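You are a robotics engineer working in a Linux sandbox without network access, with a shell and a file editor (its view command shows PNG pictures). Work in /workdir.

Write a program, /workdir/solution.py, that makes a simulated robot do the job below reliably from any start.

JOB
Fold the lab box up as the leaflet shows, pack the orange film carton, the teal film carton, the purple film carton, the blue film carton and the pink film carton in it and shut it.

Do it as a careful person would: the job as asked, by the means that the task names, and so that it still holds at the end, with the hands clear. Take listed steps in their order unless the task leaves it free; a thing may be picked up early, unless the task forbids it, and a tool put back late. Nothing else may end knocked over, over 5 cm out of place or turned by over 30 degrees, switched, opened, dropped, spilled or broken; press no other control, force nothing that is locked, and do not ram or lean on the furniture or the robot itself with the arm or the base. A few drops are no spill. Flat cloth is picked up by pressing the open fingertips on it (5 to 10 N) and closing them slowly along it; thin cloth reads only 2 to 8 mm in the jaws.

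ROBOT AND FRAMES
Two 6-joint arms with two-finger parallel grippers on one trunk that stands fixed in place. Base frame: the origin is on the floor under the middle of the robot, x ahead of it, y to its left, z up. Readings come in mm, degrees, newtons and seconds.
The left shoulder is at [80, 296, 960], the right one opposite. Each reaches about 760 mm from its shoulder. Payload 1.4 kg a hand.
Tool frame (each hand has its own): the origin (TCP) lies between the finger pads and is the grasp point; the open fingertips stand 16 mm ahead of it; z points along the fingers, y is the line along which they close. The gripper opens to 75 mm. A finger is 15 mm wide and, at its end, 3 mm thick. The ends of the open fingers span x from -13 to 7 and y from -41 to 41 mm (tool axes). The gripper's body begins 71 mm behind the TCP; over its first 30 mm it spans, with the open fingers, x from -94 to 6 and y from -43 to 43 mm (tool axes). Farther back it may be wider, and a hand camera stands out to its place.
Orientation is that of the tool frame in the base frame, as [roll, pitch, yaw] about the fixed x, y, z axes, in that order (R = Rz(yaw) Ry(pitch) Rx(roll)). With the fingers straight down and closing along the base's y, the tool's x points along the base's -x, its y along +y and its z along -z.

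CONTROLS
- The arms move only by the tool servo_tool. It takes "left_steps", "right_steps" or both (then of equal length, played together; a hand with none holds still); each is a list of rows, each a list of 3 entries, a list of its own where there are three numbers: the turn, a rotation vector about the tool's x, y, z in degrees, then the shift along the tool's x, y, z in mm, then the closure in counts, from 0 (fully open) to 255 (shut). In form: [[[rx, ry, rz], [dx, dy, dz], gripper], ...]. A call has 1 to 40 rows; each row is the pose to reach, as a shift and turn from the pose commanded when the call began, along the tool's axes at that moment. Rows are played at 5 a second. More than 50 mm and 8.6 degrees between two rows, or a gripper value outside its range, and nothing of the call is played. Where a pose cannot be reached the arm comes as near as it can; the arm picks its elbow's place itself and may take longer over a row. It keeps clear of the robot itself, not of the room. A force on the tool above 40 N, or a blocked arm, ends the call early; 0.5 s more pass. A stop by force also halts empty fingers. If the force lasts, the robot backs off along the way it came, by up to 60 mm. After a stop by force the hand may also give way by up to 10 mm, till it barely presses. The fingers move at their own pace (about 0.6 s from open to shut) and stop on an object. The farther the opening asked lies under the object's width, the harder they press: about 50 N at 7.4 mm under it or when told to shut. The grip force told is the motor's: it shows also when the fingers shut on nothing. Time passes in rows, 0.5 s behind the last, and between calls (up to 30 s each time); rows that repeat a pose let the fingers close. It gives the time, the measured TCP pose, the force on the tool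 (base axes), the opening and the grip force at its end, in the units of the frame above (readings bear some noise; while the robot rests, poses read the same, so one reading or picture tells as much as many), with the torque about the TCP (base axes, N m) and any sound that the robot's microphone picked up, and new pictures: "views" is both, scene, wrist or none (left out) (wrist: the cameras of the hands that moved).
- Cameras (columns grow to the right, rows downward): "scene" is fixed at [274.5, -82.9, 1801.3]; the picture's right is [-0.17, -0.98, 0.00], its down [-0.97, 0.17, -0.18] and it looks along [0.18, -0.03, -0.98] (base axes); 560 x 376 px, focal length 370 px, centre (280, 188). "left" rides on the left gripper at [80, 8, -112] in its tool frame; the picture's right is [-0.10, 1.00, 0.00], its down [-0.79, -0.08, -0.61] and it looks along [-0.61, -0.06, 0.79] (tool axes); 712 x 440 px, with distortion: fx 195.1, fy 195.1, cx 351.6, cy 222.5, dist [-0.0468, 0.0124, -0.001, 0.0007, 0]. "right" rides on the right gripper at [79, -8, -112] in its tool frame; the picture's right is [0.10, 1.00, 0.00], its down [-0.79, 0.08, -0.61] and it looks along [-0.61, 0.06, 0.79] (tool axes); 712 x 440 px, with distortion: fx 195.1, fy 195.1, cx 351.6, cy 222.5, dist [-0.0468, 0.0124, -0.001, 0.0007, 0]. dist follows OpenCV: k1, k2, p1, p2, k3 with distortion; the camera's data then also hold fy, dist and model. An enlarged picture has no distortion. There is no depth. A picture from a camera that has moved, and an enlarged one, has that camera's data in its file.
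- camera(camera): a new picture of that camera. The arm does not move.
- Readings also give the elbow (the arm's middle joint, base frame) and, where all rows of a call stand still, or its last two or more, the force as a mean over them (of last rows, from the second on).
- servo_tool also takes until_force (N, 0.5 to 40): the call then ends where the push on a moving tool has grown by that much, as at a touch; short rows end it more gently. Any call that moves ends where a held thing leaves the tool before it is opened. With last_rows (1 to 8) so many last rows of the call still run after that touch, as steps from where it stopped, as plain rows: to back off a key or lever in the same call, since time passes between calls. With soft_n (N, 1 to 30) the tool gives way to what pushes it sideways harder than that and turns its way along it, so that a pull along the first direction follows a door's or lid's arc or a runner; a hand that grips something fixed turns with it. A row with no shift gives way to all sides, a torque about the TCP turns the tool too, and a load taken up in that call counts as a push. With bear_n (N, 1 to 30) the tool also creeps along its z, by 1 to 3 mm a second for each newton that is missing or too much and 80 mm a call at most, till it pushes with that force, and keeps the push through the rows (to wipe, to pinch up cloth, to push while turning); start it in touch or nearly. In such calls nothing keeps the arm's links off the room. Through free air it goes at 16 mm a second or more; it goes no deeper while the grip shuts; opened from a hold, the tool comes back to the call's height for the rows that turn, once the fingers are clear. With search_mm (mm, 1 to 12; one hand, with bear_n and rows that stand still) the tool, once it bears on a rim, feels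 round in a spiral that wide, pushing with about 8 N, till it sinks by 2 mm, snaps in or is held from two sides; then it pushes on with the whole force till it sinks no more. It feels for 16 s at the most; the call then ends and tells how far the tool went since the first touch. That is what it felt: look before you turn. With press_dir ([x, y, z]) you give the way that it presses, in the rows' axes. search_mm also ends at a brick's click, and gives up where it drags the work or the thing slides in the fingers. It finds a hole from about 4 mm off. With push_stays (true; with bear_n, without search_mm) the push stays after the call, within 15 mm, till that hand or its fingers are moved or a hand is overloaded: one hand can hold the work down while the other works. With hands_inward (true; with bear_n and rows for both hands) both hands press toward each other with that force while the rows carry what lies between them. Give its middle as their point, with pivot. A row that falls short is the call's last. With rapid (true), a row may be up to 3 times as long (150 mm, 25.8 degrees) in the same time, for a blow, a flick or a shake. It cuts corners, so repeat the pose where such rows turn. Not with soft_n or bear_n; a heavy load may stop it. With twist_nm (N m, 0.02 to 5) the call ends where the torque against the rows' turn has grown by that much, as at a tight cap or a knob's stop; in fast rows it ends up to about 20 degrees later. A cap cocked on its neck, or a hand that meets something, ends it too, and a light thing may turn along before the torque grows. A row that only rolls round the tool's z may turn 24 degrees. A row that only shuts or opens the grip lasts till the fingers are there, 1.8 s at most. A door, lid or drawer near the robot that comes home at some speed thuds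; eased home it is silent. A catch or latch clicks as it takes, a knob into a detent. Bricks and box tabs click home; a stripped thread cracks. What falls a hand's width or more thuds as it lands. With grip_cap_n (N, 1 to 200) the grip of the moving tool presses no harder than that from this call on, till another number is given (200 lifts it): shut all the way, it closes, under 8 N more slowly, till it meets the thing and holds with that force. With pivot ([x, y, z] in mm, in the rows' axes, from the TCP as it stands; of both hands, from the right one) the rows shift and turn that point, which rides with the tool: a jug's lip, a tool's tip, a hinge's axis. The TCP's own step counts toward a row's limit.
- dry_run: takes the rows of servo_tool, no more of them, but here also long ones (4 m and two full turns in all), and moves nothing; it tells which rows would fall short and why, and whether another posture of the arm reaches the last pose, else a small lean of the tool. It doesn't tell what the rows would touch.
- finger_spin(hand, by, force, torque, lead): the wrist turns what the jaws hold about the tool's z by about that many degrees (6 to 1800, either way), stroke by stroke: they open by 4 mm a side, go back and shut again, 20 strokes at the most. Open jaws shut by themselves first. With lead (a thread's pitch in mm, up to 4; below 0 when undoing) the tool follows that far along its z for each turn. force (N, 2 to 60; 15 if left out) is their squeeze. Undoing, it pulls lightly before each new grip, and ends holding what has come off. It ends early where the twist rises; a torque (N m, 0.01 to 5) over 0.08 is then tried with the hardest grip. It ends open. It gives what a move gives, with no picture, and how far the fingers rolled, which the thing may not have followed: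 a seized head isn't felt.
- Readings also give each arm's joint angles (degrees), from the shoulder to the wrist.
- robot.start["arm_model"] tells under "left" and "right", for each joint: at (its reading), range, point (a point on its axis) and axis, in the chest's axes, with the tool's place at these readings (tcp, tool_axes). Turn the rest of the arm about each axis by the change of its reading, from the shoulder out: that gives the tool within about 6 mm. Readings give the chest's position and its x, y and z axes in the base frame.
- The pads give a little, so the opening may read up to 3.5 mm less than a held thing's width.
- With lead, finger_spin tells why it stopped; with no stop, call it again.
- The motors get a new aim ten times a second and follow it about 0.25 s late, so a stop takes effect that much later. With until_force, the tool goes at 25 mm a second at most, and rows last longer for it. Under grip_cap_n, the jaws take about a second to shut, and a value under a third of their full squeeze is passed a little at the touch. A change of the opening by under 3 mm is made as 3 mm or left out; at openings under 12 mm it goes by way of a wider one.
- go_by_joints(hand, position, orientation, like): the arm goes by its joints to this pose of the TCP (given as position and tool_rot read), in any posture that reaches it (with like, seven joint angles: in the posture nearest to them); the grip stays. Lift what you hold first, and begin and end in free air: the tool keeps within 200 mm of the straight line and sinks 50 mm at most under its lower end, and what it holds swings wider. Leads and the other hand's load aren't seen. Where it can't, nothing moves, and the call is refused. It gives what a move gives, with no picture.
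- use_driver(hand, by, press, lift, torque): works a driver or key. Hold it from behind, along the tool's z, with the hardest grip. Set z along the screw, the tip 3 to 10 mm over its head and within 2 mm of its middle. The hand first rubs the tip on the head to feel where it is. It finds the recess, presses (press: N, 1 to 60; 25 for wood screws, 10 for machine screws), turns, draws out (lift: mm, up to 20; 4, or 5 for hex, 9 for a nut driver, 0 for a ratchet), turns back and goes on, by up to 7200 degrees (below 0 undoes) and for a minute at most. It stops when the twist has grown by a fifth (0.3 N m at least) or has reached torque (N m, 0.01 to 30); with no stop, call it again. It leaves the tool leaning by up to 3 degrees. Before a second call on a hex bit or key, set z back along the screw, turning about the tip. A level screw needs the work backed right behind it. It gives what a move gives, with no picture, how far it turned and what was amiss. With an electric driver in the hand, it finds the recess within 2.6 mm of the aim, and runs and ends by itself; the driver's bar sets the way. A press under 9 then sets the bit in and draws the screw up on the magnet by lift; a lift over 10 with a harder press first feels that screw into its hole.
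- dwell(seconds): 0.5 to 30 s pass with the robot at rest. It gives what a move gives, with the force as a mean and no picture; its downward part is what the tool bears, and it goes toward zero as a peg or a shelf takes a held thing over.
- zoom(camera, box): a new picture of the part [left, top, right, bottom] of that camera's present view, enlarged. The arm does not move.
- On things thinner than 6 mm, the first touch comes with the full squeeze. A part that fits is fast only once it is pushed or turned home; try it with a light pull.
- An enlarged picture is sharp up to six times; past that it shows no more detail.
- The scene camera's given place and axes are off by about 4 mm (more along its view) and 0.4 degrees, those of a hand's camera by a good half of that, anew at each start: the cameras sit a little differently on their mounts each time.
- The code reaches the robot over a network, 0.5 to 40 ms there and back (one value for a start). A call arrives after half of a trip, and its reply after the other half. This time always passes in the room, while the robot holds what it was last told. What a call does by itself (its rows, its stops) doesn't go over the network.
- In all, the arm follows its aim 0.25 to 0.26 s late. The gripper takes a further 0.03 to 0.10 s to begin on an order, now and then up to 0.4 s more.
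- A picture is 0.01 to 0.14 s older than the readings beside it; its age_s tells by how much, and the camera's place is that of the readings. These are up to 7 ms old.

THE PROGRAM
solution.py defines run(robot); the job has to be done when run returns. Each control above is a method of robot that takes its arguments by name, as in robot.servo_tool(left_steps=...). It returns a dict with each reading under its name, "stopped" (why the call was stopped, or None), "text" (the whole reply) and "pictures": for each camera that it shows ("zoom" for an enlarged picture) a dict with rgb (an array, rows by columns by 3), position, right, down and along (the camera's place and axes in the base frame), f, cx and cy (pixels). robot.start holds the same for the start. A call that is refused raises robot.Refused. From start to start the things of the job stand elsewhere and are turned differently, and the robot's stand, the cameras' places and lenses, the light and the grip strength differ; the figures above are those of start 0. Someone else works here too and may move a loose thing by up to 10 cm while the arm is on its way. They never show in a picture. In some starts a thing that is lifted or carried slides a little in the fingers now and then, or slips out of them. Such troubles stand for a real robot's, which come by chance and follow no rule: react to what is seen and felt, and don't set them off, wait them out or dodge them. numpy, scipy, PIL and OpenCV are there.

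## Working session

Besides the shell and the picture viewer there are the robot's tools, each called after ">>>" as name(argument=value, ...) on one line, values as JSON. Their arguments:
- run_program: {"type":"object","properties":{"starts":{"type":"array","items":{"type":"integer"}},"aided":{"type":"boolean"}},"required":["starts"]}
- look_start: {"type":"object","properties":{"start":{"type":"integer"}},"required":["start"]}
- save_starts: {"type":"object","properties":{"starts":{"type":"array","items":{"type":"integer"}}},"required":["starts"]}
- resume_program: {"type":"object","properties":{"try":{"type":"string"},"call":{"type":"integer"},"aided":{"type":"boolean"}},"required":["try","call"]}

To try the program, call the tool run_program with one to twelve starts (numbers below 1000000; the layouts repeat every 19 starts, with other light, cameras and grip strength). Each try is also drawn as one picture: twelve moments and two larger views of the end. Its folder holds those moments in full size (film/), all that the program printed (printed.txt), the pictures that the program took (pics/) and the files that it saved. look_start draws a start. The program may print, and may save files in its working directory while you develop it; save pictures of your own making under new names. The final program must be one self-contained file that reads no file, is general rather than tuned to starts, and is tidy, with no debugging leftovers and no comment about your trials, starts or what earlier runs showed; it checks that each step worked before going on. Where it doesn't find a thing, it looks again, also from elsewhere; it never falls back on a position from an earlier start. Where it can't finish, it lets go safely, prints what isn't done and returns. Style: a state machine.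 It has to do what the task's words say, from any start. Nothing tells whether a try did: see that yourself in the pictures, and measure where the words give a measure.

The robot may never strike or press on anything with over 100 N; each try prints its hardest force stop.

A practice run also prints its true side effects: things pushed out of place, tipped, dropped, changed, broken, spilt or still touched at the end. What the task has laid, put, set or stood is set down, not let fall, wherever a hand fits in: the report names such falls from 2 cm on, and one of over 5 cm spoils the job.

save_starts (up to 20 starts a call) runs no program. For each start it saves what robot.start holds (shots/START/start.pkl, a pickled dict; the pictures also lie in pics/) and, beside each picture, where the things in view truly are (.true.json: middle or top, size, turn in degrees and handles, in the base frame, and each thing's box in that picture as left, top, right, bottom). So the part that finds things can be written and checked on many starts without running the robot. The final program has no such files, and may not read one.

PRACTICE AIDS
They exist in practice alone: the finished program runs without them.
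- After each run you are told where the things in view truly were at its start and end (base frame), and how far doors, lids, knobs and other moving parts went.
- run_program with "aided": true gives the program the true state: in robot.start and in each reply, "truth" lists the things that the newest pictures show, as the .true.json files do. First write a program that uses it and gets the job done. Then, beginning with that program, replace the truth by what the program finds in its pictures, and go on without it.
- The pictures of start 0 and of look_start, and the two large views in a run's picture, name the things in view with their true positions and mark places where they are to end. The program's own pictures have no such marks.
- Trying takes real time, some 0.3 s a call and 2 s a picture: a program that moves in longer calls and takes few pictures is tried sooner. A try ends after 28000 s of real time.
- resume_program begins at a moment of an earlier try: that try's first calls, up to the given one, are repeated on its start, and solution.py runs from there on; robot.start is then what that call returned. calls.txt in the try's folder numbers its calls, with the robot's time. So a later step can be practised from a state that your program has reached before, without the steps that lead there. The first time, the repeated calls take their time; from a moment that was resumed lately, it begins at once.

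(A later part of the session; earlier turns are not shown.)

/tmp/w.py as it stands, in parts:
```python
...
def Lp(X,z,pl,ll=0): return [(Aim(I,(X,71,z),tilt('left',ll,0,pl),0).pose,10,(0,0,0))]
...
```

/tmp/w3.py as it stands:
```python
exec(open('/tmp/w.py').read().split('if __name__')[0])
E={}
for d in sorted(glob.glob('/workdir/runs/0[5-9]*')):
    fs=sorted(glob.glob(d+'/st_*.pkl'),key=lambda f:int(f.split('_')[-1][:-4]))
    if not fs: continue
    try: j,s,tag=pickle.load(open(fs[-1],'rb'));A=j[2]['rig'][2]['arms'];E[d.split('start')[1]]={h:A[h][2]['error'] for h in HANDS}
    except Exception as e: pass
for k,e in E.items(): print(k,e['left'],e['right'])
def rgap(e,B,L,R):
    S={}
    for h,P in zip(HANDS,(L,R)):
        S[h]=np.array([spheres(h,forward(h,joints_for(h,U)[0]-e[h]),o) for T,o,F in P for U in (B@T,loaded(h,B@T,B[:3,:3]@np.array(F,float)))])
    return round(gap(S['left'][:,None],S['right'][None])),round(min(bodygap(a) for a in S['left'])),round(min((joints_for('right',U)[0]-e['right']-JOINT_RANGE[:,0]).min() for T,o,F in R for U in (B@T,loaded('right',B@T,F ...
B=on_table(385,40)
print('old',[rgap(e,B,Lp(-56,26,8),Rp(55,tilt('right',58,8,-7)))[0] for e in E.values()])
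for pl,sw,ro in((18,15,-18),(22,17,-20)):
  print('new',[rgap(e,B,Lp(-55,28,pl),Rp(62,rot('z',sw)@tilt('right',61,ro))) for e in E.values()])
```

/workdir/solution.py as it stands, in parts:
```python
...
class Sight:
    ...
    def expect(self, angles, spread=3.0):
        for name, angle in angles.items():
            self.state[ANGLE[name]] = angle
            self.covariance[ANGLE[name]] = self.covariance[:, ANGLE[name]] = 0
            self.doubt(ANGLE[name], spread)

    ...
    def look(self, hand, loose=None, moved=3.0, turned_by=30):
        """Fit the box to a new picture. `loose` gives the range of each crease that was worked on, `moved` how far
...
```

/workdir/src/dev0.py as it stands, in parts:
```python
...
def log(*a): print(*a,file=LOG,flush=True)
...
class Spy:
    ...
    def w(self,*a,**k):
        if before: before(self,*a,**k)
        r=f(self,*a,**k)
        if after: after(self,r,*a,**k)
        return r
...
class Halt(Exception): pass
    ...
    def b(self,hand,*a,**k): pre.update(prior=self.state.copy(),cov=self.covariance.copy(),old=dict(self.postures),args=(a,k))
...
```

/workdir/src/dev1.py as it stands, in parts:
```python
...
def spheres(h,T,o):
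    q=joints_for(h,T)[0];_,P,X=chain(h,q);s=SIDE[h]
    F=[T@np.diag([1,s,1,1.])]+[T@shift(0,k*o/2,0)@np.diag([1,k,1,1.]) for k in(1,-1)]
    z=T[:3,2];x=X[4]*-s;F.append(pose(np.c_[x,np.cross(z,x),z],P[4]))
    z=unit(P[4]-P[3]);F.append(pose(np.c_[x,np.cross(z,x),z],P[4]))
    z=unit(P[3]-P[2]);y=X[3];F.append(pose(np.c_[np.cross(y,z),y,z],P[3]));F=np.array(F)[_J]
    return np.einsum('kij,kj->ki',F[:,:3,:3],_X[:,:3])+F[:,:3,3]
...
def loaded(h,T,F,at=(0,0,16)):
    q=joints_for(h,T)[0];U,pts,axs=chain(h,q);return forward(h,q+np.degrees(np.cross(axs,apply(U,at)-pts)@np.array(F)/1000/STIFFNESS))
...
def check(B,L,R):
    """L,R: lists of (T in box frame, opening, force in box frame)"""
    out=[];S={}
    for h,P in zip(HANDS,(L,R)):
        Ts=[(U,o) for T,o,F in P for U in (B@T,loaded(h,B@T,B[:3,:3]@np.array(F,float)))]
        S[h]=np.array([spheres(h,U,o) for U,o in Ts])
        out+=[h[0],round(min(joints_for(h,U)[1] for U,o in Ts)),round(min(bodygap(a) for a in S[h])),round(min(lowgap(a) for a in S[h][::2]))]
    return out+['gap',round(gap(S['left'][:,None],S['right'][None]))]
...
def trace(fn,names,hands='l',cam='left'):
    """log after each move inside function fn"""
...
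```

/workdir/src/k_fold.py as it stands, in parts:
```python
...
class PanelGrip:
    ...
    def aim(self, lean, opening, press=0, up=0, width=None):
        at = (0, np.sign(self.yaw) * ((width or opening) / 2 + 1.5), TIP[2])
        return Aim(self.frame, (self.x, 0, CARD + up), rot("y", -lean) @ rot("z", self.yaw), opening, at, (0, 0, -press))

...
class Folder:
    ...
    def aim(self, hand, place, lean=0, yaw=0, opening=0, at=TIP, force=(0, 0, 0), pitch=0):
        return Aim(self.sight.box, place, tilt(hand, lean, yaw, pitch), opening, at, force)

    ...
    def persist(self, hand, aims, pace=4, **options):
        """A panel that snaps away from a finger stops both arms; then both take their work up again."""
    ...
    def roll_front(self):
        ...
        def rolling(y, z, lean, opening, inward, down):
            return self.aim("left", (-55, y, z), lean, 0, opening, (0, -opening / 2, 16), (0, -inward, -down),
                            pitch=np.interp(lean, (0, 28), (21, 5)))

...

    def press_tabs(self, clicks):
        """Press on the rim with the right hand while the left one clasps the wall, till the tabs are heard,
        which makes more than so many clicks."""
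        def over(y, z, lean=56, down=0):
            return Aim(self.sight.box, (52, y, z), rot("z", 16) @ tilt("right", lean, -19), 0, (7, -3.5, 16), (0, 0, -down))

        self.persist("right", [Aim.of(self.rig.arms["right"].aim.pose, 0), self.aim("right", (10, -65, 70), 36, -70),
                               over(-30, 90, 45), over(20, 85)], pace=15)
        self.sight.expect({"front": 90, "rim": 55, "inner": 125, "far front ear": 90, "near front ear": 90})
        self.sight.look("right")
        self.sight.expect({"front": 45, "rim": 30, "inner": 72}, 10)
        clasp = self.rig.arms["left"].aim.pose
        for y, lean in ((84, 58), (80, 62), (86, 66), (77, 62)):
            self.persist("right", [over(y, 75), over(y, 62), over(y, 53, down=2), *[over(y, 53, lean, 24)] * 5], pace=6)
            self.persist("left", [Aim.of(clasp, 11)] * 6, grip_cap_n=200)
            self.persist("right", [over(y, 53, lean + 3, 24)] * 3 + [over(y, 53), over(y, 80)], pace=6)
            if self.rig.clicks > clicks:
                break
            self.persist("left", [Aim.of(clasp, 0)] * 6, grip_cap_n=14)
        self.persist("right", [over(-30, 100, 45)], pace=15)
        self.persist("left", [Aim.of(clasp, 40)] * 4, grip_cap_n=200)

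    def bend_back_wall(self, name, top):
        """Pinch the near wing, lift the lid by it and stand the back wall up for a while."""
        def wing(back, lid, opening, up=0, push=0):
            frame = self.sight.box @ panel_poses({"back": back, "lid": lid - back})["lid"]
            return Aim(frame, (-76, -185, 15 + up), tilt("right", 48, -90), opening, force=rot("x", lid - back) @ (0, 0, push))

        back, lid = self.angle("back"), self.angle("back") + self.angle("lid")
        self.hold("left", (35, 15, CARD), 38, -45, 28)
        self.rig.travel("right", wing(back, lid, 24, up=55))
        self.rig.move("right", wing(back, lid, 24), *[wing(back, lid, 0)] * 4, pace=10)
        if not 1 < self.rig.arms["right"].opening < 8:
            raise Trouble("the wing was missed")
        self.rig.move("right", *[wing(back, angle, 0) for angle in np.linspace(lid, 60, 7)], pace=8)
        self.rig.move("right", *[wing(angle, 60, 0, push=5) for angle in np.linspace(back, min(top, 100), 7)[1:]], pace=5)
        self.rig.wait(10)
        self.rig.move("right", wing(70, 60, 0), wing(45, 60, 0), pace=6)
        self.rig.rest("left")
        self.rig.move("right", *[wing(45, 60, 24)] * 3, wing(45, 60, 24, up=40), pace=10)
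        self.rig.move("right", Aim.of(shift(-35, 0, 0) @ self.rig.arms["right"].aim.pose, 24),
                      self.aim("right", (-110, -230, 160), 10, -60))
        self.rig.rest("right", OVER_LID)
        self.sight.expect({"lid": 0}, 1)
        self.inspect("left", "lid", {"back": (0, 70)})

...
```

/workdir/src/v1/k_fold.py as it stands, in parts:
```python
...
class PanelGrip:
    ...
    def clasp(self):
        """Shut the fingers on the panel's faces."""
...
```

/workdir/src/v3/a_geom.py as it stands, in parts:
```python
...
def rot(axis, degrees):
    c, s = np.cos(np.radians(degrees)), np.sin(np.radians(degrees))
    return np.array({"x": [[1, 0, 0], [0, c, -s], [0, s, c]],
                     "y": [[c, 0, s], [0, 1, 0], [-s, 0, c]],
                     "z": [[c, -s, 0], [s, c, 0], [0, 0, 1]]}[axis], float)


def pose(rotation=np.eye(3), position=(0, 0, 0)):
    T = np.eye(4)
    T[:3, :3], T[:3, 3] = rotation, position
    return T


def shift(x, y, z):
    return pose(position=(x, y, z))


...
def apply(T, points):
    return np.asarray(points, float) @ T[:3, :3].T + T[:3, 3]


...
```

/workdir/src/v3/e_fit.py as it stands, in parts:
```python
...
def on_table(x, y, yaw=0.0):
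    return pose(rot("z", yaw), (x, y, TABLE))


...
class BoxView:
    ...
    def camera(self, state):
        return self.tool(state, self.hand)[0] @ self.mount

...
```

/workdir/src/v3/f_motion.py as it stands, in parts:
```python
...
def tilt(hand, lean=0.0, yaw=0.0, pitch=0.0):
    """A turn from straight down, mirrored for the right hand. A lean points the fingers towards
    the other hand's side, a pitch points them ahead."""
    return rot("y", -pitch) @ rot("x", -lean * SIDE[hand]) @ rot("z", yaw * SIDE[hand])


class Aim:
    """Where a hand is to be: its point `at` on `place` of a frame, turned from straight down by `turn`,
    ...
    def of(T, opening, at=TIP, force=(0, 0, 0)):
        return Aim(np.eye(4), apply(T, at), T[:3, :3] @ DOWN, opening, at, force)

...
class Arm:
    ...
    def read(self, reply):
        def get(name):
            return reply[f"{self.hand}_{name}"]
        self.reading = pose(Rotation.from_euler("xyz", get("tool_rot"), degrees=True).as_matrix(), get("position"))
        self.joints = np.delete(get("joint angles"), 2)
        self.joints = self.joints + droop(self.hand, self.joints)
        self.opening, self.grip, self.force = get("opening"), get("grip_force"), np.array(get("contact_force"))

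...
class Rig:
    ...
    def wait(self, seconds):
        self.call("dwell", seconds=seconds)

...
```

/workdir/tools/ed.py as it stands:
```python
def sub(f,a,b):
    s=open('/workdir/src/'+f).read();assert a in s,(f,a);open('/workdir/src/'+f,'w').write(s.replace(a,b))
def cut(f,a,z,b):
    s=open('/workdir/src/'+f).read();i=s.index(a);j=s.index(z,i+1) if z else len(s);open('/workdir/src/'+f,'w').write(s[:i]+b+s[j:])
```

```bash
cd /workdir && ./lg . 3500
```

```text
== 100_start3
# roll_front_wall 388 inner 10/10; inner 21/22;
433 [90, 43, 124] l [-58 71 26] [-58 71 26] o14 [1 -1 -3] r [50 21 84] [51 22 88] o0 [-5 -2 2] [385 35 -3]
436 [91, 59, 121] l [-55 75 27] [-56 75 27] o8 [2 0 -5] r [56 90 53] [52 82 35] o0 [2 2 21] [383 32 -2]
438 [90, 63, 115] l [-57 74 27] [-58 72 27] o10 [3 -3 -1] r [53 91 53] [50 82 35] o0 [2 3 20] [384 32 -3]
440 [90, 59, 116] l [-57 74 27] [-57 73 28] o11 [3 -2 0] r [53 91 80] [51 90 72] o0 [-1 0 -3] [384 32 -3]
442 [90, 60, 120] l [-58 75 27] [-58 74 27] o9 [-2 1 2] r [52 92 80] [49 91 72] o0 [-1 0 -3] [385 31 -3]
444 [90, 60, 119] l [-58 75 27] [-58 74 26] o9 [-3 2 0] r [52 88 53] [47 80 37] o0 [-1 0 21] [385 31 -3]
446 [90, 67, 109] l [-58 75 27] [-57 72 28] o11 [3 -2 -1] r [52 88 53] [46 80 36] o0 [-1 1 21] [385 31 -3]
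448 [90, 64, 111] l [-58 75 27] [-58 73 27] o11 [3 -2 0] r [52 88 80] [50 87 71] o0 [2 0 -2] [385 31 -3]
450 [90, 64, 116] l [-58 75 27] [-57 73 28] o9 [-1 1 2] r [53 86 80] [51 86 73] o0 [1 0 -1] [386 32 -2]
452 [90, 64, 116] l [-58 75 27] [-57 73 27] o9 [-1 0 0] r [53 92 53] [46 84 36] o0 [2 2 22] [386 32 -2]
454 [90, 71, 100] l [-58 74 27] [-57 72 27] o13 [3 -4 -1] r [52 93 53] [46 84 35] o0 [1 1 20] [385 32 -3]
456 [90, 67, 109] l [-58 74 27] [-57 73 28] o11 [3 -2 0] r [52 93 80] [50 92 72] o0 [0 0 -3] [385 32 -3]
458 [90, 67, 113] l [-58 75 27] [-58 74 27] o9 [-2 1 3] r [53 92 80] [50 91 72] o0 [-1  …… 4] [53 23 87] o0 [-5 -2 1] [401 11 -6]
634 [91, 59, 120] l [-54 74 27] [-56 76 25] o8 [1 -1 -6] r [55 89 53] [53 81 37] o0 [2 1 20] [399 10 -6]
636 [90, 63, 114] l [-55 75 27] [-57 73 26] o10 [1 0 -3] r [54 90 53] [52 82 36] o0 [1 2 21] [400 9 -6]
638 [90, 60, 116] l [-55 76 27] [-57 74 26] o11 [0 -2 -2] r [54 91 80] [53 91 72] o0 [0 0 -3] [400 8 -6]
640 [90, 61, 119] l [-56 76 27] [-57 76 26] o9 [2 -2 0] r [53 91 80] [52 90 73] o0 [1 0 -3] [401 8 -6]
642 [90, 61, 119] l [-56 76 27] [-57 76 26] o9 [1 -4 0] r [53 87 53] [46 78 38] o0 [-1 1 20] [401 8 -6]
644 [90, 67, 108] l [-56 76 27] [-56 75 27] o11 [-1 -1 0] r [53 87 53] [47 78 37] o0 [-1 1 21] [401 8 -6]
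646 [90, 64, 111] l [-57 75 27] [-57 75 27] o11 [-1 0 0] r [51 88 80] [50 88 72] o0 [3 1 -3] [401 8 -7]
648 [90, 64, 116] l [-57 76 27] [-58 73 27] o9 [3 -2 0] r [52 87 80] [51 87 75] o0 [4 1 -2] [402 8 -6]
650 [90, 64, 116] l [-56 76 27] [-57 74 27] o9 [2 -2 -1] r [53 93 53] [47 84 36] o0 [1 1 21] [401 8 -6]
652 [90, 71, 101] l [-56 75 27] [-55 73 28] o12 [-5 2 1] r [53 92 53] [47 83 36] o0 [2 1 20] [401 9 -6]
654 [90, 66, 109] l [-56 75 27] [-55 74 28] o11 [-5 2 1] r [53 92 80] [51 94 73] o0 [0 0 -2] [401 9 -6]
656 [90, 66, 114] l [-56 76 27] [-56 74 28] o9 [2 -1 6] r [53 93 80] [50 95 73] o0 [1 0 -2] [401 8 -6]
658 [90, 67, 113] l [-56 76 27] [-56 74 28] o9 [1 -1 1] r [53 84 53] [48 77 37] o0 [1 2 21] [401 8 -6]
660 [90, 68, 108] l [-56 75 27] [-54 74 27] o11 [1 -2 2] r [53 83 53] [49 76 38] o0 [1 2 21] [401 9 -6]
662 [90, 67, 109] l [-56 75 27] [-54 74 27] o11 [-1 -1 3] r [53 83 80] [52 82 73] o0 [0 0 -4] [401 9 -6]
664 [90, 67, 113] l [-57 76 27] [-56 73 28] o9 [-2 2 1] r [52 84 80] [50 83 73] o0 [0 0 -3] [402 8 -6]
666 [90, 67, 113] l [-57 76 27] [-56 73 28] o9 [-2 2 1] r [51 -23 100] [52 -23 97] o0 [8 3 -1] [402 8 -6]
668 [87, 50, 96] l [-58 73 27] [-56 72 28] o40 [2 -2 1] r [52 -24 100] [52 -25 97] o0 [8 1 0] [402 10 -7]
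look 671 l 0.95 191 [2 6 0] front 54/52
TROUBLE 671 the tabs do not hold roll_front_wall
TROUBLE 677 None
END 684 t=1259 FBE 81 FS 88 NBE 86 NFE 86 rim 39 front 52 inner 74 NS 86 FFE 86
```

```bash
cd /workdir && grep -c meet runs/100_start3/log.txt; cat > /tmp/w4.py <<'E'
exec(open('/tmp/w3.py').read().split('B=on_table(385,40)\nprint')[0].replace("for k,e in E.items(): print(k,e['left'],e['right'])",""))
B=on_table(385,40)
def Rp(X,R,pts=((82,53,24),(82,64,0))): return [(Aim(I,(X,y,z),R,0,(-8,-3.5,16)).pose,0,(0,0,-f)) for y,z,f in pts]
def info(R,X):
    T=Rp(X,R)[0][0];d=T[:3,:3]@(-24,-2.5,-27);p=apply(T,(-8,-3.5,16))
    c=p+d*(70-p[1])/d[1];w=p+d*(80-p[0])/d[0];k=apply(T,[(-94,-43,-71),(-94,-43,-101),(6,-43,-71),(6,-43,-101)])
    g=np.array([rgap(e,B,Lp(-55,27,21),Rp(X,R)) for e in E.values()])
    return 'rho %.0f contactX %.0f wall dz %.1f at y %.0f'%(90-np.degrees(np.arctan2(d[2],-d[1])),c[0],w[2]-c[2],w[1]),k[[0,1,3]].round().astype(int).tolist(),'gap',g[:,0].min(),check(B,Lp(-55,27,21),Rp(X,R))[5:8]
for l in(58,62,66): print('old',l,*info(tilt('right',l,8,-7),55))
for sw in (8,15):
  for l,ro in ((58,14),(58,20),(62,10),(62,16),(54,24)):
    print(sw,l,ro,*info(rot('z',sw)@tilt('right',l,ro),50))
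E
python3 /tmp/w4.py
```

```text
0
old 58 rho 76 contactX 66 wall dz 3.6 at y 55 [[134, -19, 46], [136, -44, 62], [39, -37, 86]] gap 25 [39, 140, 53]
old 62 rho 80 contactX 66 wall dz 2.7 at y 55 [[134, -19, 39], [135, -45, 53], [38, -39, 77]] gap 26 [36, 139, 46]
old 66 rho 84 contactX 66 wall dz 1.7 at y 54 [[133, -18, 32], [134, -46, 44], [37, -40, 69]] gap 27 [34, 140, 39]
8 58 14 rho 73 contactX 63 wall dz 4.7 at y 55 [[138, -12, 49], [141, -37, 65], [43, -38, 85]] gap 22 [37, 143, 56]
8 58 20 rho 78 contactX 62 wall dz 3.8 at y 52 [[132, -17, 43], [135, -42, 59], [40, -37, 88]] gap 24 [37, 145, 50]
8 62 10 rho 74 contactX 64 wall dz 4.2 at y 56 [[141, -8, 46], [145, -34, 60], [46, -40, 76]] gap 22 [34, 144, 48]
8 62 16 rho 79 contactX 63 wall dz 3.1 at y 54 [[136, -13, 39], [139, -39, 53], [42, -40, 78]] gap 25 [34, 145, 46]
8 54 24 rho 77 contactX 62 wall dz 4.6 at y 51 [[127, -20, 47], [131, -44, 64], [37, -33, 97]] gap 20 [41, 146, 53]
15 58 14 rho 70 contactX 67 wall dz 3.3 at y 61 [[149, 0, 49], [155, -25, 65], [58, -38, 85]] gap 27 [32, 164, 56]
15 58 20 rho 76 contactX 66 wall dz 2.7 at y 59 [[143, -6, 43], [150, -30, 59], [54, -37, 88]] gap 29 [33, 164, 50]
15 62 10 rho 71 contactX 68 wall dz 2.9 at y 62 [[152, 4, 46], [158, -22, 60], [61, -40, 76]] gap 28 [30, 166, 48]
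15 62 16 rho 78 contactX 66 wall dz 2.2 at y 60 [[147, -2, 39], [154, -27, 53], [57, -40, 78]] gap 29 [30, 165, 46]
15 54 24 rho 75 contactX 65 wall dz 3.4 at y 58 [[139, -10, 47], [146, -34, 64], [51, -34, 97]] gap 27 [30, 164, 53]
```

```bash
cd /workdir && cat > /tmp/w5.py <<'E'
exec(open('/tmp/w4.py').read().split('for l in(58,62,66)')[0])
def pair(L,R):
    out=[]
    for T,o,F in R:
      for U in (B@T,loaded('right',B@T,F)):
        a=spheres('left',B@L[0][0],10);b=spheres('right',U,0);D=np.linalg.norm(a[:,None]-b[None],axis=-1)-_X[:,3][:,None]-_X[:,3]
        i,j=np.unravel_index(D.argmin(),D.shape);out.append('%.0f L%d R%d'%(D.min(),i,j))
    return out
for pl in(21,28):
  for X,R in ((55,tilt('right',60,8,-7)),(55,rot('z',14)@tilt('right',60,20)),(55,rot('z',14)@tilt('right',68,10))): print(pl,pair(Lp(-56,28,pl),Rp(X,R)),info(R,X)[:2])
E
python3 /tmp/w5.py
```

```text
21 ['37 L36 R17', '87 L30 R0', '36 L36 R17', '36 L36 R17'] ('rho 78 contactX 66 wall dz 3.2 at y 55', [[134, -19, 43], [136, -45, 57], [39, -38, 81]])
21 ['47 L36 R17', '90 L7 R0', '46 L36 R17', '46 L36 R17'] ('rho 79 contactX 70 wall dz 1.6 at y 62', [[147, -7, 39], [153, -32, 54], [58, -38, 84]])
21 ['49 L36 R17', '109 L23 R28', '46 L36 R17', '46 L36 R17'] ('rho 79 contactX 72 wall dz 1.1 at y 64', [[155, 3, 36], [162, -24, 47], [65, -42, 63]])
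28 ['45 L5 R0', '87 L30 R0', '43 L5 R0', '43 L5 R0'] ('rho 78 contactX 66 wall dz 3.2 at y 55', [[134, -19, 43], [136, -45, 57], [39, -38, 81]])
28 ['56 L5 R0', '91 L7 R0', '54 L5 R0', '54 L5 R0'] ('rho 79 contactX 70 wall dz 1.6 at y 62', [[147, -7, 39], [153, -32, 54], [58, -38, 84]])
28 ['62 L36 R17', '109 L29 R17', '59 L36 R17', '59 L36 R17'] ('rho 79 contactX 72 wall dz 1.1 at y 64', [[155, 3, 36], [162, -24, 47], [65, -42, 63]])
```

```bash
cd /workdir && cat > /tmp/e.py <<'E'
exec(open('/workdir/tools/ed.py').read())
sub('k_fold.py','(52, y, z), rot("z", 16) @ tilt("right", lean, -19), 0, (7, -3.5, 16)','(50, y, z), rot("z", 13) @ tilt("right", lean, 20), 0, (-8, -3.5, 16)')
sub('k_fold.py','((84, 58), (80, 62), (86, 66), (77, 62))','((84, 60), (80, 64), (76, 64), (72, 60))')
sub('k_fold.py','(0, 28), (21, 5)','(0, 28), (24, 5)')
E
python3 /tmp/e.py; cat > src/x2.py <<'E'
FROM="097_start3@387";STOP="square_back_ears";FATAL=True
trace("press_tabs>persist",["front","rim","inner"],hands="r",cam="right")
E
./mk '' x2
```

```text
(no output)
```

>>> resume_program(try="097_start3", call=387, aided=true)

```text
start 3: the program ran to its end; ended at 944 s after 88 calls; force stops 0; side effects: none; picture: runs/101_start3/film.png
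truly, at the start (base frame, mm): lab box middle [376.0, -61.0, 741.0], turned 152.0 degrees; orange film carton middle [604.0, 83.0, 754.0], turned 18.0 degrees; lab box inside top [376.0, -63.0, 743.0], turned 152.0 degrees; teal film carton middle [483.0, 250.0, 754.0], turned 126.0 degrees; purple film carton middle [548.0, -154.0, 754.0], turned 103.0 degrees; blue film carton middle [506.0, -279.0, 758.0], turned -110.0 degrees; pink film carton middle [624.0, -52.0, 758.0], turned 89.0 degrees; lab box back wall middle [329.0, -150.0, 741.0], turned to -0.0 degrees (shut 90.0, open 0.0); lab box left back ear middle [423.0, -199.0, 741.0], turned to 0.0 degrees (shut 90.0, open 0.0); lab box lid middle [285.0, -235.0, 741.0], turned to 0.0 degrees (shut 90.0, open 0.0); lab box left lid wing middle [368.0, -282.0, 741.0], turned to 0.0 degrees (shut 90.0, open 0.0); lab box left side middle [470.0, -110.0, 741.0], turned to -0.0 degrees (shut 90.0, open 0.0); lab box right back ear middle [236.0, -101.0, 741.0], turned to 0.0 degrees (shut 90.0, open 0.0); lab box right lid wing middle [199.0, -193.0, 741.0], turned to 0.0 degrees (shut 90.0, open 0.0); lab box right front ear middle [331.0, 79.0, 741.0], turned to -0.0 degrees (shut 90.0, open 0.0); lab box lid flap middle [242.0, -315.0, 741.0], turned to 0.0 degrees (shut 90.0, open 0.0)
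truly, at the end (base frame, mm): lab box middle [409.0, 25.0, 741.0], turned 179.0 degrees; orange film carton middle [543.0, 131.0, 754.0], turned -90.0 degrees; lab box inside top [409.0, 23.0, 743.0], turned 179.0 degrees; teal film carton middle [456.0, 279.0, 754.0], turned -90.0 degrees; purple film carton middle [424.0, -320.0, 754.0], turned 46.0 degrees; blue film carton middle [497.0, -308.0, 758.0], turned 106.0 degrees; pink film carton middle [567.0, -112.0, 758.0], turned 92.0 degrees; lab box wall top middle [410.0, 131.0, 783.0], turned to 29.8 degrees (shut 90.0, open 0.0); lab box left side middle [491.0, 24.0, 766.0], turned to 88.1 degrees (shut 90.0, open 0.0); lab box left back ear middle [463.0, -53.0, 766.0], turned to 81.2 degrees (shut 90.0, open 0.0); lab box inner wall middle [410.0, 110.0, 794.0], turned to 77.5 degrees (shut 90.0, open 0.0); lab box front wall middle [410.0, 116.0, 761.0], turned to 52.2 degrees (shut 90.0, open 0.0); lab box left front ear middle [463.0, 99.0, 766.0], turned to 85.9 degrees (shut 90.0, open 0.0); lab box right back ear middle [352.0, -49.0, 767.0], turned to 86.7 degrees (shut 90.0, open 0.0); lab box back wall middle [407.0, -76.0, 742.0], turned to 0.0 degrees (shut 90.0, open 0.0); lab box right side middle [326.0, 26.0, 766.0], turned to 86.1 degrees (shut 90.0, open 0.0)
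truly, parts that move: lab box back wall turns from 90 (shut) to 0 (open) degrees: -0 at the start, -0 to 0.5 on the way, 0 at the end; lab box left back ear turns from 90 (shut) to 0 (open) degrees: 0 at the start, 0 to 81.6 on the way, 81.2 at the end; lab box lid turns from 90 (shut) to 0 (open) degrees: 0 at the start, 0 to 0 on the way, 0 at the end; lab box left lid wing turns from 90 (shut) to 0 (open) degrees: 0 at the start, 0 to 0 on the way, 0 at the end; lab box left side turns from 90 (shut) to 0 (open) degrees: -0 at the start, -0 to 89.6 on the way, 88.1 at the end; lab box right back ear turns from 90 (shut) to 0 (open) degrees: 0 at the start, 0 to 87.2 on the way, 86.7 at the end; lab box right lid wing turns from 90 (shut) to 0 (open) degrees: 0 at the start, 0 to 0 on the way, 0 at the end; lab box right front ear turns from 90 (shut) to 0 (open) degrees: -0 at the start, -0 to 90 on the way, 86.2 at the end
```

```bash
cd /workdir && ./lg . 3100
```

```text
== 101_start3
# roll_front_wall 388 inner 10/10; inner 20/21;
433 [90, 35, 129] r [48 20 84] [47 20 85] o0 [-7 -4 2] [385 36 -3]
436 [90, 49, 124] r [50 89 53] [49 83 37] o0 [1 0 24] [384 34 -3]
438 [90, 69, 109] r [50 89 53] [46 81 34] o0 [-1 1 23] [384 34 -3]
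440 [90, 61, 115] r [50 90 80] [50 90 73] o0 [2 1 -2] [384 33 -3]
442 [90, 61, 119] r [49 91 80] [48 90 73] o0 [1 0 -3] [385 32 -3]
444 [90, 61, 118] r [50 87 53] [44 81 36] o0 [-1 -1 25] [384 32 -3]
446 [90, 72, 100] r [50 86 53] [44 80 35] o0 [-2 -1 25] [384 33 -3]
TEXT 447 row 9 (left hand): LEFT roll_front_wall>press_tabs>persist
449 [90, 65, 112] r [50 87 80] [54 86 79] o0 [3 2 -1] [384 32 -3]
451 [90, 65, 115] r [47 89 80] [51 88 79] o0 [2 1 -2] [387 30 -3]
453 [90, 65, 114] r [48 85 53] [41 79 36] o0 [-2 -1 24] [386 30 -3]
455 [90, 70, 107] r [48 85 53] [41 79 37] o0 [-2 2 22] [386 30 -3]
457 [90, 66, 110] r [47 85 80] [46 87 76] o0 [2 2 -3] [387 30 -3]
459 [90, 66, 114] r [49 83 80] [48 85 77] o0 [3 0 -3] [387 31 -2]
461 [90, 66, 114] r [49 79 53] [42 74 36] o0 [1 0 24] [387 31 -2]
463 [90, 70, 107] r [47 79 53] [40 74 36] o0 [-1 0 23] [387 32 -3]
465 [90, 66, 110] r [47 79 80] [46 80 75] o0 [1 0 -3] [387 32 -3]
467 [90, 66, 114] r [46 80 80] [45 81 74] o0 [1 0 -4] [388 31 -3]
469 [90, 66, 114] r [47 -22 100] [48 -23 97] o0 [6 2 -2] [388 31 -3]
471 [86, 49, 95] r [47 -25 100] [47 -27 96] o0 [6 2 0] [388 34 -3]
look 474 l 0.99 195 [0 6 0] front 54/52
TROUBLE 474 the tabs do not hold roll_front_wall
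END 475 t=943 FBE 81 FS 88 NBE 87 NFE 86 rim 30 front 52 inner 78 NS 86 FFE 86
```

```bash
cd /workdir && cat > src/x3.py <<'E'
FROM="101_start3@436"
def go(tag):
    F=JOB.folder;R=JOB.rig;L=R.arms['left'];clasp=L.aim.pose
    def st(t): S.camera(camera='right');log(t,S.n,R.clicks,'o%.1f g%.0f'%(L.opening,L.grip),[round(S.ang[k],1) for k in("front","rim","inner")],L.force.round())
    st('start')
    for cap in (6,14):
        F.persist("left",[Aim.of(clasp,14)]*5,grip_cap_n=200);st('open')
        F.persist("left",[Aim.of(clasp,0)]*10,grip_cap_n=cap);st('shut')
        R.wait(2);st('wait')
E
./mk '' x3
```

```text
(no output)
```

>>> resume_program(try="101_start3", call=436, aided=true)

```text
start 3: the program ran to its end; ended at 911 s after 15 calls; force stops 0; side effects: lab box front is still touched; lab box inner is still touched; lab box roll is still touched; picture: runs/102_start3/film.png
truly, at the start (base frame, mm): lab box middle [376.0, -61.0, 741.0], turned 152.0 degrees; orange film carton middle [604.0, 83.0, 754.0], turned 18.0 degrees; lab box inside top [376.0, -63.0, 743.0], turned 152.0 degrees; teal film carton middle [483.0, 250.0, 754.0], turned 126.0 degrees; purple film carton middle [548.0, -154.0, 754.0], turned 103.0 degrees; blue film carton middle [506.0, -279.0, 758.0], turned -110.0 degrees; pink film carton middle [624.0, -52.0, 758.0], turned 89.0 degrees; lab box back wall middle [329.0, -150.0, 741.0], turned to -0.0 degrees (shut 90.0, open 0.0); lab box left back ear middle [423.0, -199.0, 741.0], turned to 0.0 degrees (shut 90.0, open 0.0); lab box lid middle [285.0, -235.0, 741.0], turned to 0.0 degrees (shut 90.0, open 0.0); lab box left lid wing middle [368.0, -282.0, 741.0], turned to 0.0 degrees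 (shut 90.0, open 0.0); lab box left side middle [470.0, -110.0, 741.0], turned to -0.0 degrees (shut 90.0, open 0.0); lab box right back ear middle [236.0, -101.0, 741.0], turned to 0.0 degrees (shut 90.0, open 0.0); lab box right lid wing middle [199.0, -193.0, 741.0], turned to 0.0 degrees (shut 90.0, open 0.0); lab box right front ear middle [331.0, 79.0, 741.0], turned to -0.0 degrees (shut 90.0, open 0.0); lab box lid flap middle [242.0, -315.0, 741.0], turned to 0.0 degrees (shut 90.0, open 0.0)
truly, at the end (base frame, mm): lab box middle [399.0, 43.0, 741.0], turned 179.0 degrees; orange film carton middle [543.0, 131.0, 754.0], turned -90.0 degrees; lab box inside top [399.0, 41.0, 743.0], turned 179.0 degrees; teal film carton middle [456.0, 279.0, 754.0], turned -90.0 degrees; purple film carton middle [423.0, -320.0, 754.0], turned 46.0 degrees; blue film carton middle [497.0, -308.0, 758.0], turned 106.0 degrees; pink film carton middle [567.0, -112.0, 758.0], turned 92.0 degrees; lab box right front ear middle [347.0, 116.0, 766.0], turned to 90.0 degrees (shut 90.0, open 0.0); lab box left front ear middle [452.0, 115.0, 766.0], turned to 90.0 degrees (shut 90.0, open 0.0); lab box wall top middle [400.0, 115.0, 791.0], turned to 68.7 degrees (shut 90.0, open 0.0); lab box inner wall middle [399.0, 112.0, 768.0], turned to 108.8 degrees (shut 90.0, open 0.0); lab box front wall middle [400.0, 119.0, 766.0], turned to 90.5 degrees (shut 90.0, open 0.0); lab box right side middle [317.0, 43.0, 766.0], turned to 88.3 degrees (shut 90.0, open 0.0); lab box left side middle [481.0, 42.0, 766.0], turned to 89.2 degrees (shut 90.0, open 0.0); lab box right back ear middle [343.0, -31.0, 766.0], turned to 87.1 degrees (shut 90.0, open 0.0); lab box left back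 ear middle [453.0, -35.0, 766.0], turned to 81.6 degrees (shut 90.0, open 0.0)
truly, parts that move: lab box back wall turns from 90 (shut) to 0 (open) degrees: -0 at the start, -0 to 0.5 on the way, 0.5 at the end; lab box left back ear turns from 90 (shut) to 0 (open) degrees: 0 at the start, 0 to 81.6 on the way, 81.6 at the end; lab box lid turns from 90 (shut) to 0 (open) degrees: 0 at the start, 0 to 0 on the way, 0 at the end; lab box left lid wing turns from 90 (shut) to 0 (open) degrees: 0 at the start, 0 to 0 on the way, 0 at the end; lab box left side turns from 90 (shut) to 0 (open) degrees: -0 at the start, -0 to 89.7 on the way, 89.2 at the end; lab box right back ear turns from 90 (shut) to 0 (open) degrees: 0 at the start, 0 to 87.2 on the way, 87.1 at the end; lab box right lid wing turns from 90 (shut) to 0 (open) degrees: 0 at the start, 0 to 0 on the way, 0 at the end; lab box right front ear turns from 90 (shut) to 0 (open) degrees: -0 at the start, -0 to 90 on the way, 90 at the end
```

```bash
cd /workdir && ./lg . 3100
```

```text
== 102_start3
start 438 0 o9.3 g9 [90.6, 56.6, 121.4] [0. -0. -4.]
open 440 0 o14.4 g1 [89.9, 72.7, 98.0] [3. -2. 0.]
shut 442 0 o12.2 g4 [90.5, 69.3, 104.4] [2. -2. -0.]
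wait 444 0 o12.2 g4 [90.5, 69.3, 104.4] [0. -1. 0.]
open 446 0 o14.1 g0 [90.4, 69.7, 103.8] [1. 1. -3.]
shut 448 0 o9.9 g9 [90.5, 68.7, 108.7] [2. -4. 0.]
wait 450 0 o9.9 g8 [90.5, 68.7, 108.8] [2. -2. -1.]
END 451 t=911 FBE 82 FS 89 NBE 87 NFE 90 rim 69 front 90 inner 109 NS 88 FFE 90
```

```bash
cd /workdir && cat > src/x3.py <<'E'
FROM="101_start3@436"
def go(tag):
    F=JOB.folder;R=JOB.rig;L=R.arms['left'];clasp=L.aim.pose
    def st(t): S.camera(camera='right');log(t,S.n,R.clicks,'o%.1f g%.0f'%(L.opening,L.grip),[round(S.ang[k],1) for k in("front","rim","inner")],L.force.round())
    def tipped(a,o): return Aim.of(clasp@shift(0,0,16)@pose(clasp[:3,:3].T@rot('x',a)@clasp[:3,:3])@shift(0,0,-16),o)
    for cap,a in ((22,0),(35,0),(22,6),(22,12)):
        F.persist("left",[tipped(a,14)]*5,grip_cap_n=200);st('open')
        F.persist("left",[tipped(a,0)]*10,grip_cap_n=cap);st('shut %d %d'%(cap,a))
        if R.clicks: break
E
./mk '' x3
```

```text
(no output)
```

>>> resume_program(try="101_start3", call=436, aided=true)

```text
start 3: the program ran to its end; ended at 906 s after 10 calls; force stops 0; side effects: lab box front is still touched; lab box inner is still touched; lab box roll is still touched; picture: runs/103_start3/film.png
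truly, at the start (base frame, mm): lab box middle [376.0, -61.0, 741.0], turned 152.0 degrees; orange film carton middle [604.0, 83.0, 754.0], turned 18.0 degrees; lab box inside top [376.0, -63.0, 743.0], turned 152.0 degrees; teal film carton middle [483.0, 250.0, 754.0], turned 126.0 degrees; purple film carton middle [548.0, -154.0, 754.0], turned 103.0 degrees; blue film carton middle [506.0, -279.0, 758.0], turned -110.0 degrees; pink film carton middle [624.0, -52.0, 758.0], turned 89.0 degrees; lab box back wall middle [329.0, -150.0, 741.0], turned to -0.0 degrees (shut 90.0, open 0.0); lab box left back ear middle [423.0, -199.0, 741.0], turned to 0.0 degrees (shut 90.0, open 0.0); lab box lid middle [285.0, -235.0, 741.0], turned to 0.0 degrees (shut 90.0, open 0.0); lab box left lid wing middle [368.0, -282.0, 741.0], turned to 0.0 degrees (shut 90.0, open 0.0); lab box left side middle [470.0, -110.0, 741.0], turned to -0.0 degrees (shut 90.0, open 0.0); lab box right back ear middle [236.0, -101.0, 741.0], turned to 0.0 degrees (shut 90.0, open 0.0); lab box right lid wing middle [199.0, -193.0, 741.0], turned to 0.0 degrees (shut 90.0, open 0.0); lab box right front ear middle [331.0, 79.0, 741.0], turned to -0.0 degrees (shut 90.0, open 0.0); lab box lid flap middle [242.0, -315.0, 741.0], turned to 0.0 degrees (shut 90.0, open 0.0)
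truly, at the end (base frame, mm): lab box middle [399.0, 42.0, 742.0], turned 180.0 degrees; orange film carton middle [543.0, 131.0, 754.0], turned -90.0 degrees; lab box inside top [399.0, 40.0, 743.0], turned 180.0 degrees; teal film carton middle [456.0, 279.0, 754.0], turned -90.0 degrees; purple film carton middle [423.0, -320.0, 754.0], turned 46.0 degrees; blue film carton middle [497.0, -308.0, 758.0], turned 106.0 degrees; pink film carton middle [567.0, -112.0, 758.0], turned 92.0 degrees; lab box right front ear middle [347.0, 115.0, 766.0], turned to 89.8 degrees (shut 90.0, open 0.0); lab box wall top middle [400.0, 115.0, 790.0], turned to 81.5 degrees (shut 90.0, open 0.0); lab box inner wall middle [400.0, 112.0, 767.0], turned to 99.0 degrees (shut 90.0, open 0.0); lab box front wall middle [400.0, 119.0, 766.0], turned to 90.3 degrees (shut 90.0, open 0.0); lab box right side middle [317.0, 42.0, 766.0], turned to 88.9 degrees (shut 90.0, open 0.0); lab box left side middle [481.0, 42.0, 766.0], turned to 89.1 degrees (shut 90.0, open 0.0); lab box right back ear middle [344.0, -32.0, 766.0], turned to 87.1 degrees (shut 90.0, open 0.0); lab box left back ear middle [454.0, -35.0, 766.0], turned to 81.6 degrees (shut 90.0, open 0.0); lab box back wall middle [399.0, -59.0, 742.0], turned to -0.0 degrees (shut 90.0, open 0.0)
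truly, parts that move: lab box back wall turns from 90 (shut) to 0 (open) degrees: -0 at the start, -0 to 0.5 on the way, -0 at the end; lab box left back ear turns from 90 (shut) to 0 (open) degrees: 0 at the start, 0 to 81.6 on the way, 81.6 at the end; lab box lid turns from 90 (shut) to 0 (open) degrees: 0 at the start, 0 to 0 on the way, 0 at the end; lab box left lid wing turns from 90 (shut) to 0 (open) degrees: 0 at the start, 0 to 0 on the way, 0 at the end; lab box left side turns from 90 (shut) to 0 (open) degrees: -0 at the start, -0 to 89.7 on the way, 89.1 at the end; lab box right back ear turns from 90 (shut) to 0 (open) degrees: 0 at the start, 0 to 87.2 on the way, 87.1 at the end; lab box right lid wing turns from 90 (shut) to 0 (open) degrees: 0 at the start, 0 to 0 on the way, 0 at the end; lab box right front ear turns from 90 (shut) to 0 (open) degrees: -0 at the start, -0 to 90 on the way, 89.8 at the end
```

```bash
cd /workdir && ./lg . 3100
```

```text
== 103_start3
open 439 0 o14.4 g0 [89.9, 72.5, 98.1] [2. -3. -0.]
shut 22 0 441 0 o8.6 g32 [90.5, 69.0, 111.0] [-1. 0. -1.]
TEXT 442 heard: click, click persist
open 443 2 o13.8 g0 [90.4, 81.4, 97.6] [2. -0. -3.]
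shut 35 0 445 2 o9.0 g32 [90.3, 81.5, 99.0] [0. -1. -0.]
END 446 t=906 FBE 82 FS 89 NBE 87 NFE 90 rim 82 front 90 inner 99 NS 89 FFE 90
```

```bash
cd /workdir && cat > /tmp/e.py <<'E'
exec(open('/workdir/tools/ed.py').read())
cut('k_fold.py','    def press_tabs(self, clicks):','    def bend_back_wall','''    def press_tabs(self, clicks):
        """Press on the rim with the right hand till the tabs are heard, which makes more than so many clicks.
        The left one squeezes the wall, which brings the tabs over their slots, and lets go, so that they can sink."""
        def over(y, z, lean=56, down=0):
            return Aim(self.sight.box, (50, y, z), rot("z", 13) @ tilt("right", lean, 20), 0, (-8, -3.5, 16), (0, 0, -down))

        def clasp(opening, cap):
            self.persist("left", [Aim.of(clasping, opening)] * 8, grip_cap_n=cap)

        clasping = self.rig.arms["left"].aim.pose
        self.persist("right", [Aim.of(self.rig.arms["right"].aim.pose, 0), self.aim("right", (10, -65, 70), 36, -70),
                               over(-30, 90, 45), over(20, 85)], pace=15)
        self.sight.expect({"front": 90, "rim": 45, "inner": 130, "far front ear": 90, "near front ear": 90})
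        self.sight.look("right")
        self.sight.expect({"front": 45, "rim": 30, "inner": 72}, 10)
        for y, lean in ((83, 62), (78, 65), (88, 65)):
            self.persist("right", [over(y, 75), over(y, 62), over(y, 53, down=2), *[over(y, 53, lean, 24)] * 5], pace=6)
            for _ in range(3):
                clasp(14, 200)
                if self.rig.clicks > clicks:
                    break
                clasp(0, 22)
            self.persist("right", [over(y, 53), over(y, 80)], pace=6)
            if self.rig.clicks > clicks:
                break
        self.persist("right", [over(-30, 100, 45)], pace=15)
        clasp(40, 200)

''')
E
python3 /tmp/e.py; cat > src/x2.py <<'E'
FROM="097_start6@428";STOP="square_back_ears";FATAL=True
trace("press_tabs",["front","rim","inner"],hands="r",cam="right")
E
./mk '' x2; cp solution.py /tmp/s6.py
```

```text
(no output)
```

>>> resume_program(try="097_start6", call=428, aided=true)

```text
start 6: the program ran to its end; ended at 1044 s after 64 calls; force stops 0; side effects: none; picture: runs/104_start6/film.png
truly, at the start (base frame, mm): lab box middle [313.0, 24.0, 741.0], turned 175.0 degrees; orange film carton middle [551.0, 254.0, 754.0], turned -63.0 degrees; lab box inside top [313.0, 22.0, 743.0], turned 175.0 degrees; teal film carton middle [584.0, 156.0, 754.0], turned 174.0 degrees; purple film carton middle [489.0, 42.0, 754.0], turned 46.0 degrees; blue film carton middle [552.0, -253.0, 758.0], turned 40.0 degrees; pink film carton middle [502.0, -74.0, 758.0], turned 38.0 degrees; green-taped lens middle [315.0, 515.0, 773.0], turned -105.0 degrees; blue-taped lens middle [315.0, 610.0, 769.0], turned -80.0 degrees; white-taped lens middle [415.0, 515.0, 776.0], turned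 -95.0 degrees; lab box left lid wing middle [392.0, -182.0, 741.0], turned to 0.0 degrees (shut 90.0, open 0.0); lab box lid middle [297.0, -172.0, 741.0], turned to 0.0 degrees (shut 90.0, open 0.0); grey lens cup middle [220.0, 575.0, 750.0], turned 90.0 degrees; yellow-taped lens middle [415.0, 610.0, 763.0], turned -70.0 degrees; lab box left back ear middle [410.0, -84.0, 741.0], turned to 0.0 degrees (shut 90.0, open 0.0); green-dotted cap middle [220.0, 485.0, 746.0], turned 90.0 degrees
truly, at the end (base frame, mm): lab box middle [392.0, 44.0, 742.0], turned -174.0 degrees; orange film carton middle [551.0, 254.0, 754.0], turned -63.0 degrees; lab box inside top [392.0, 43.0, 743.0], turned -174.0 degrees; teal film carton middle [448.0, 282.0, 754.0], turned -106.0 degrees; purple film carton middle [262.0, 438.0, 759.0], turned -90.0 degrees; blue film carton middle [552.0, -253.0, 758.0], turned 40.0 degrees; pink film carton middle [349.0, -334.0, 758.0], turned 1.0 degrees; lab box left back ear middle [454.0, -28.0, 766.0], turned to 80.7 degrees (shut 90.0, open 0.0); lab box left side middle [474.0, 52.0, 766.0], turned to 89.0 degrees (shut 90.0, open 0.0); lab box wall top middle [385.0, 118.0, 790.0], turned to 82.6 degrees (shut 90.0, open 0.0); lab box front wall middle [385.0, 121.0, 766.0], turned to 89.4 degrees (shut 90.0, open 0.0); lab box inner wall middle [385.0, 114.0, 767.0], turned to 96.4 degrees (shut 90.0, open 0.0); lab box back wall middle [402.0, -56.0, 742.0], turned to -0.1 degrees (shut 90.0, open 0.0); lab box right back ear middle [344.0, -36.0, 766.0], turned to 84.7 degrees (shut 90.0, open 0.0); lab box right front ear middle [332.0, 112.0, 766.0], turned to 89.6 degrees (shut 90.0, open 0.0); lab box right side middle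 [310.0, 36.0, 766.0], turned to 89.0 degrees (shut 90.0, open 0.0)
truly, parts that move: lab box left lid wing turns from 90 (shut) to 0 (open) degrees: 0 at the start, 0 to 0.1 on the way, 0.1 at the end; lab box lid turns from 90 (shut) to 0 (open) degrees: 0 at the start, 0 to 0.1 on the way, 0.1 at the end; lab box left back ear turns from 90 (shut) to 0 (open) degrees: 0 at the start, -43 to 136.5 on the way, 80.7 at the end; lab box back wall turns from 90 (shut) to 0 (open) degrees: -0 at the start, -7.2 to 0.7 on the way, -0.1 at the end; lab box lid flap turns from 90 (shut) to 0 (open) degrees: 0 at the start, 0 to 0 on the way, 0 at the end; lab box right lid wing turns from 90 (shut) to 0 (open) degrees: 0 at the start, 0 to 0.1 on the way, 0.1 at the end; lab box inner wall turns from 90 (shut) to 0 (open) degrees: 0 at the start, 0 to 127.6 on the way, 96.4 at the end; lab box right back ear turns from 90 (shut) to 0 (open) degrees: 0 at the start, -23.6 to 143.1 on the way, 84.7 at the end
```

```bash
cd /workdir && ./lg . 3100
```

```text
== 104_start6
# roll_front_wall 429 inner 8/7; inner 22/22;
473 [90, 46, 123] r [48 19 85] [52 20 89] o0 [-2 -1 2] [397 41 4]
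476 [90, 60, 119] r [52 88 53] [48 84 39] o0 [-2 -2 24] [396 38 5]
478 [90, 71, 102] r [50 89 53] [45 85 37] o0 [-3 0 24] [396 38 4]
480 [90, 69, 111] r [52 88 53] [47 83 38] o0 [-4 -1 24] [396 38 5]
TEXT 481 heard: click, click roll_front_wall>press_tabs>clasp>persist
482 [90, 83, 97] r [52 88 53] [47 83 37] o0 [-2 -1 24] [396 38 5]
484 [89, 83, 96] r [52 88 80] [51 87 72] o0 [2 1 -3] [396 38 5]
486 [89, 83, 96] r [50 -25 100] [47 -26 95] o0 [6 3 -2] [396 38 5]
488 [89, 83, 96] r [50 -25 100] [47 -27 95] o0 [7 2 -1] [396 38 5] front 89/89;
# square_back_ears 491
END 492 t=1043 FBE 81 inner 96 NBE 85 rim 83 front 89 FFE 90 FS 89 NFE 90 NS 89
```

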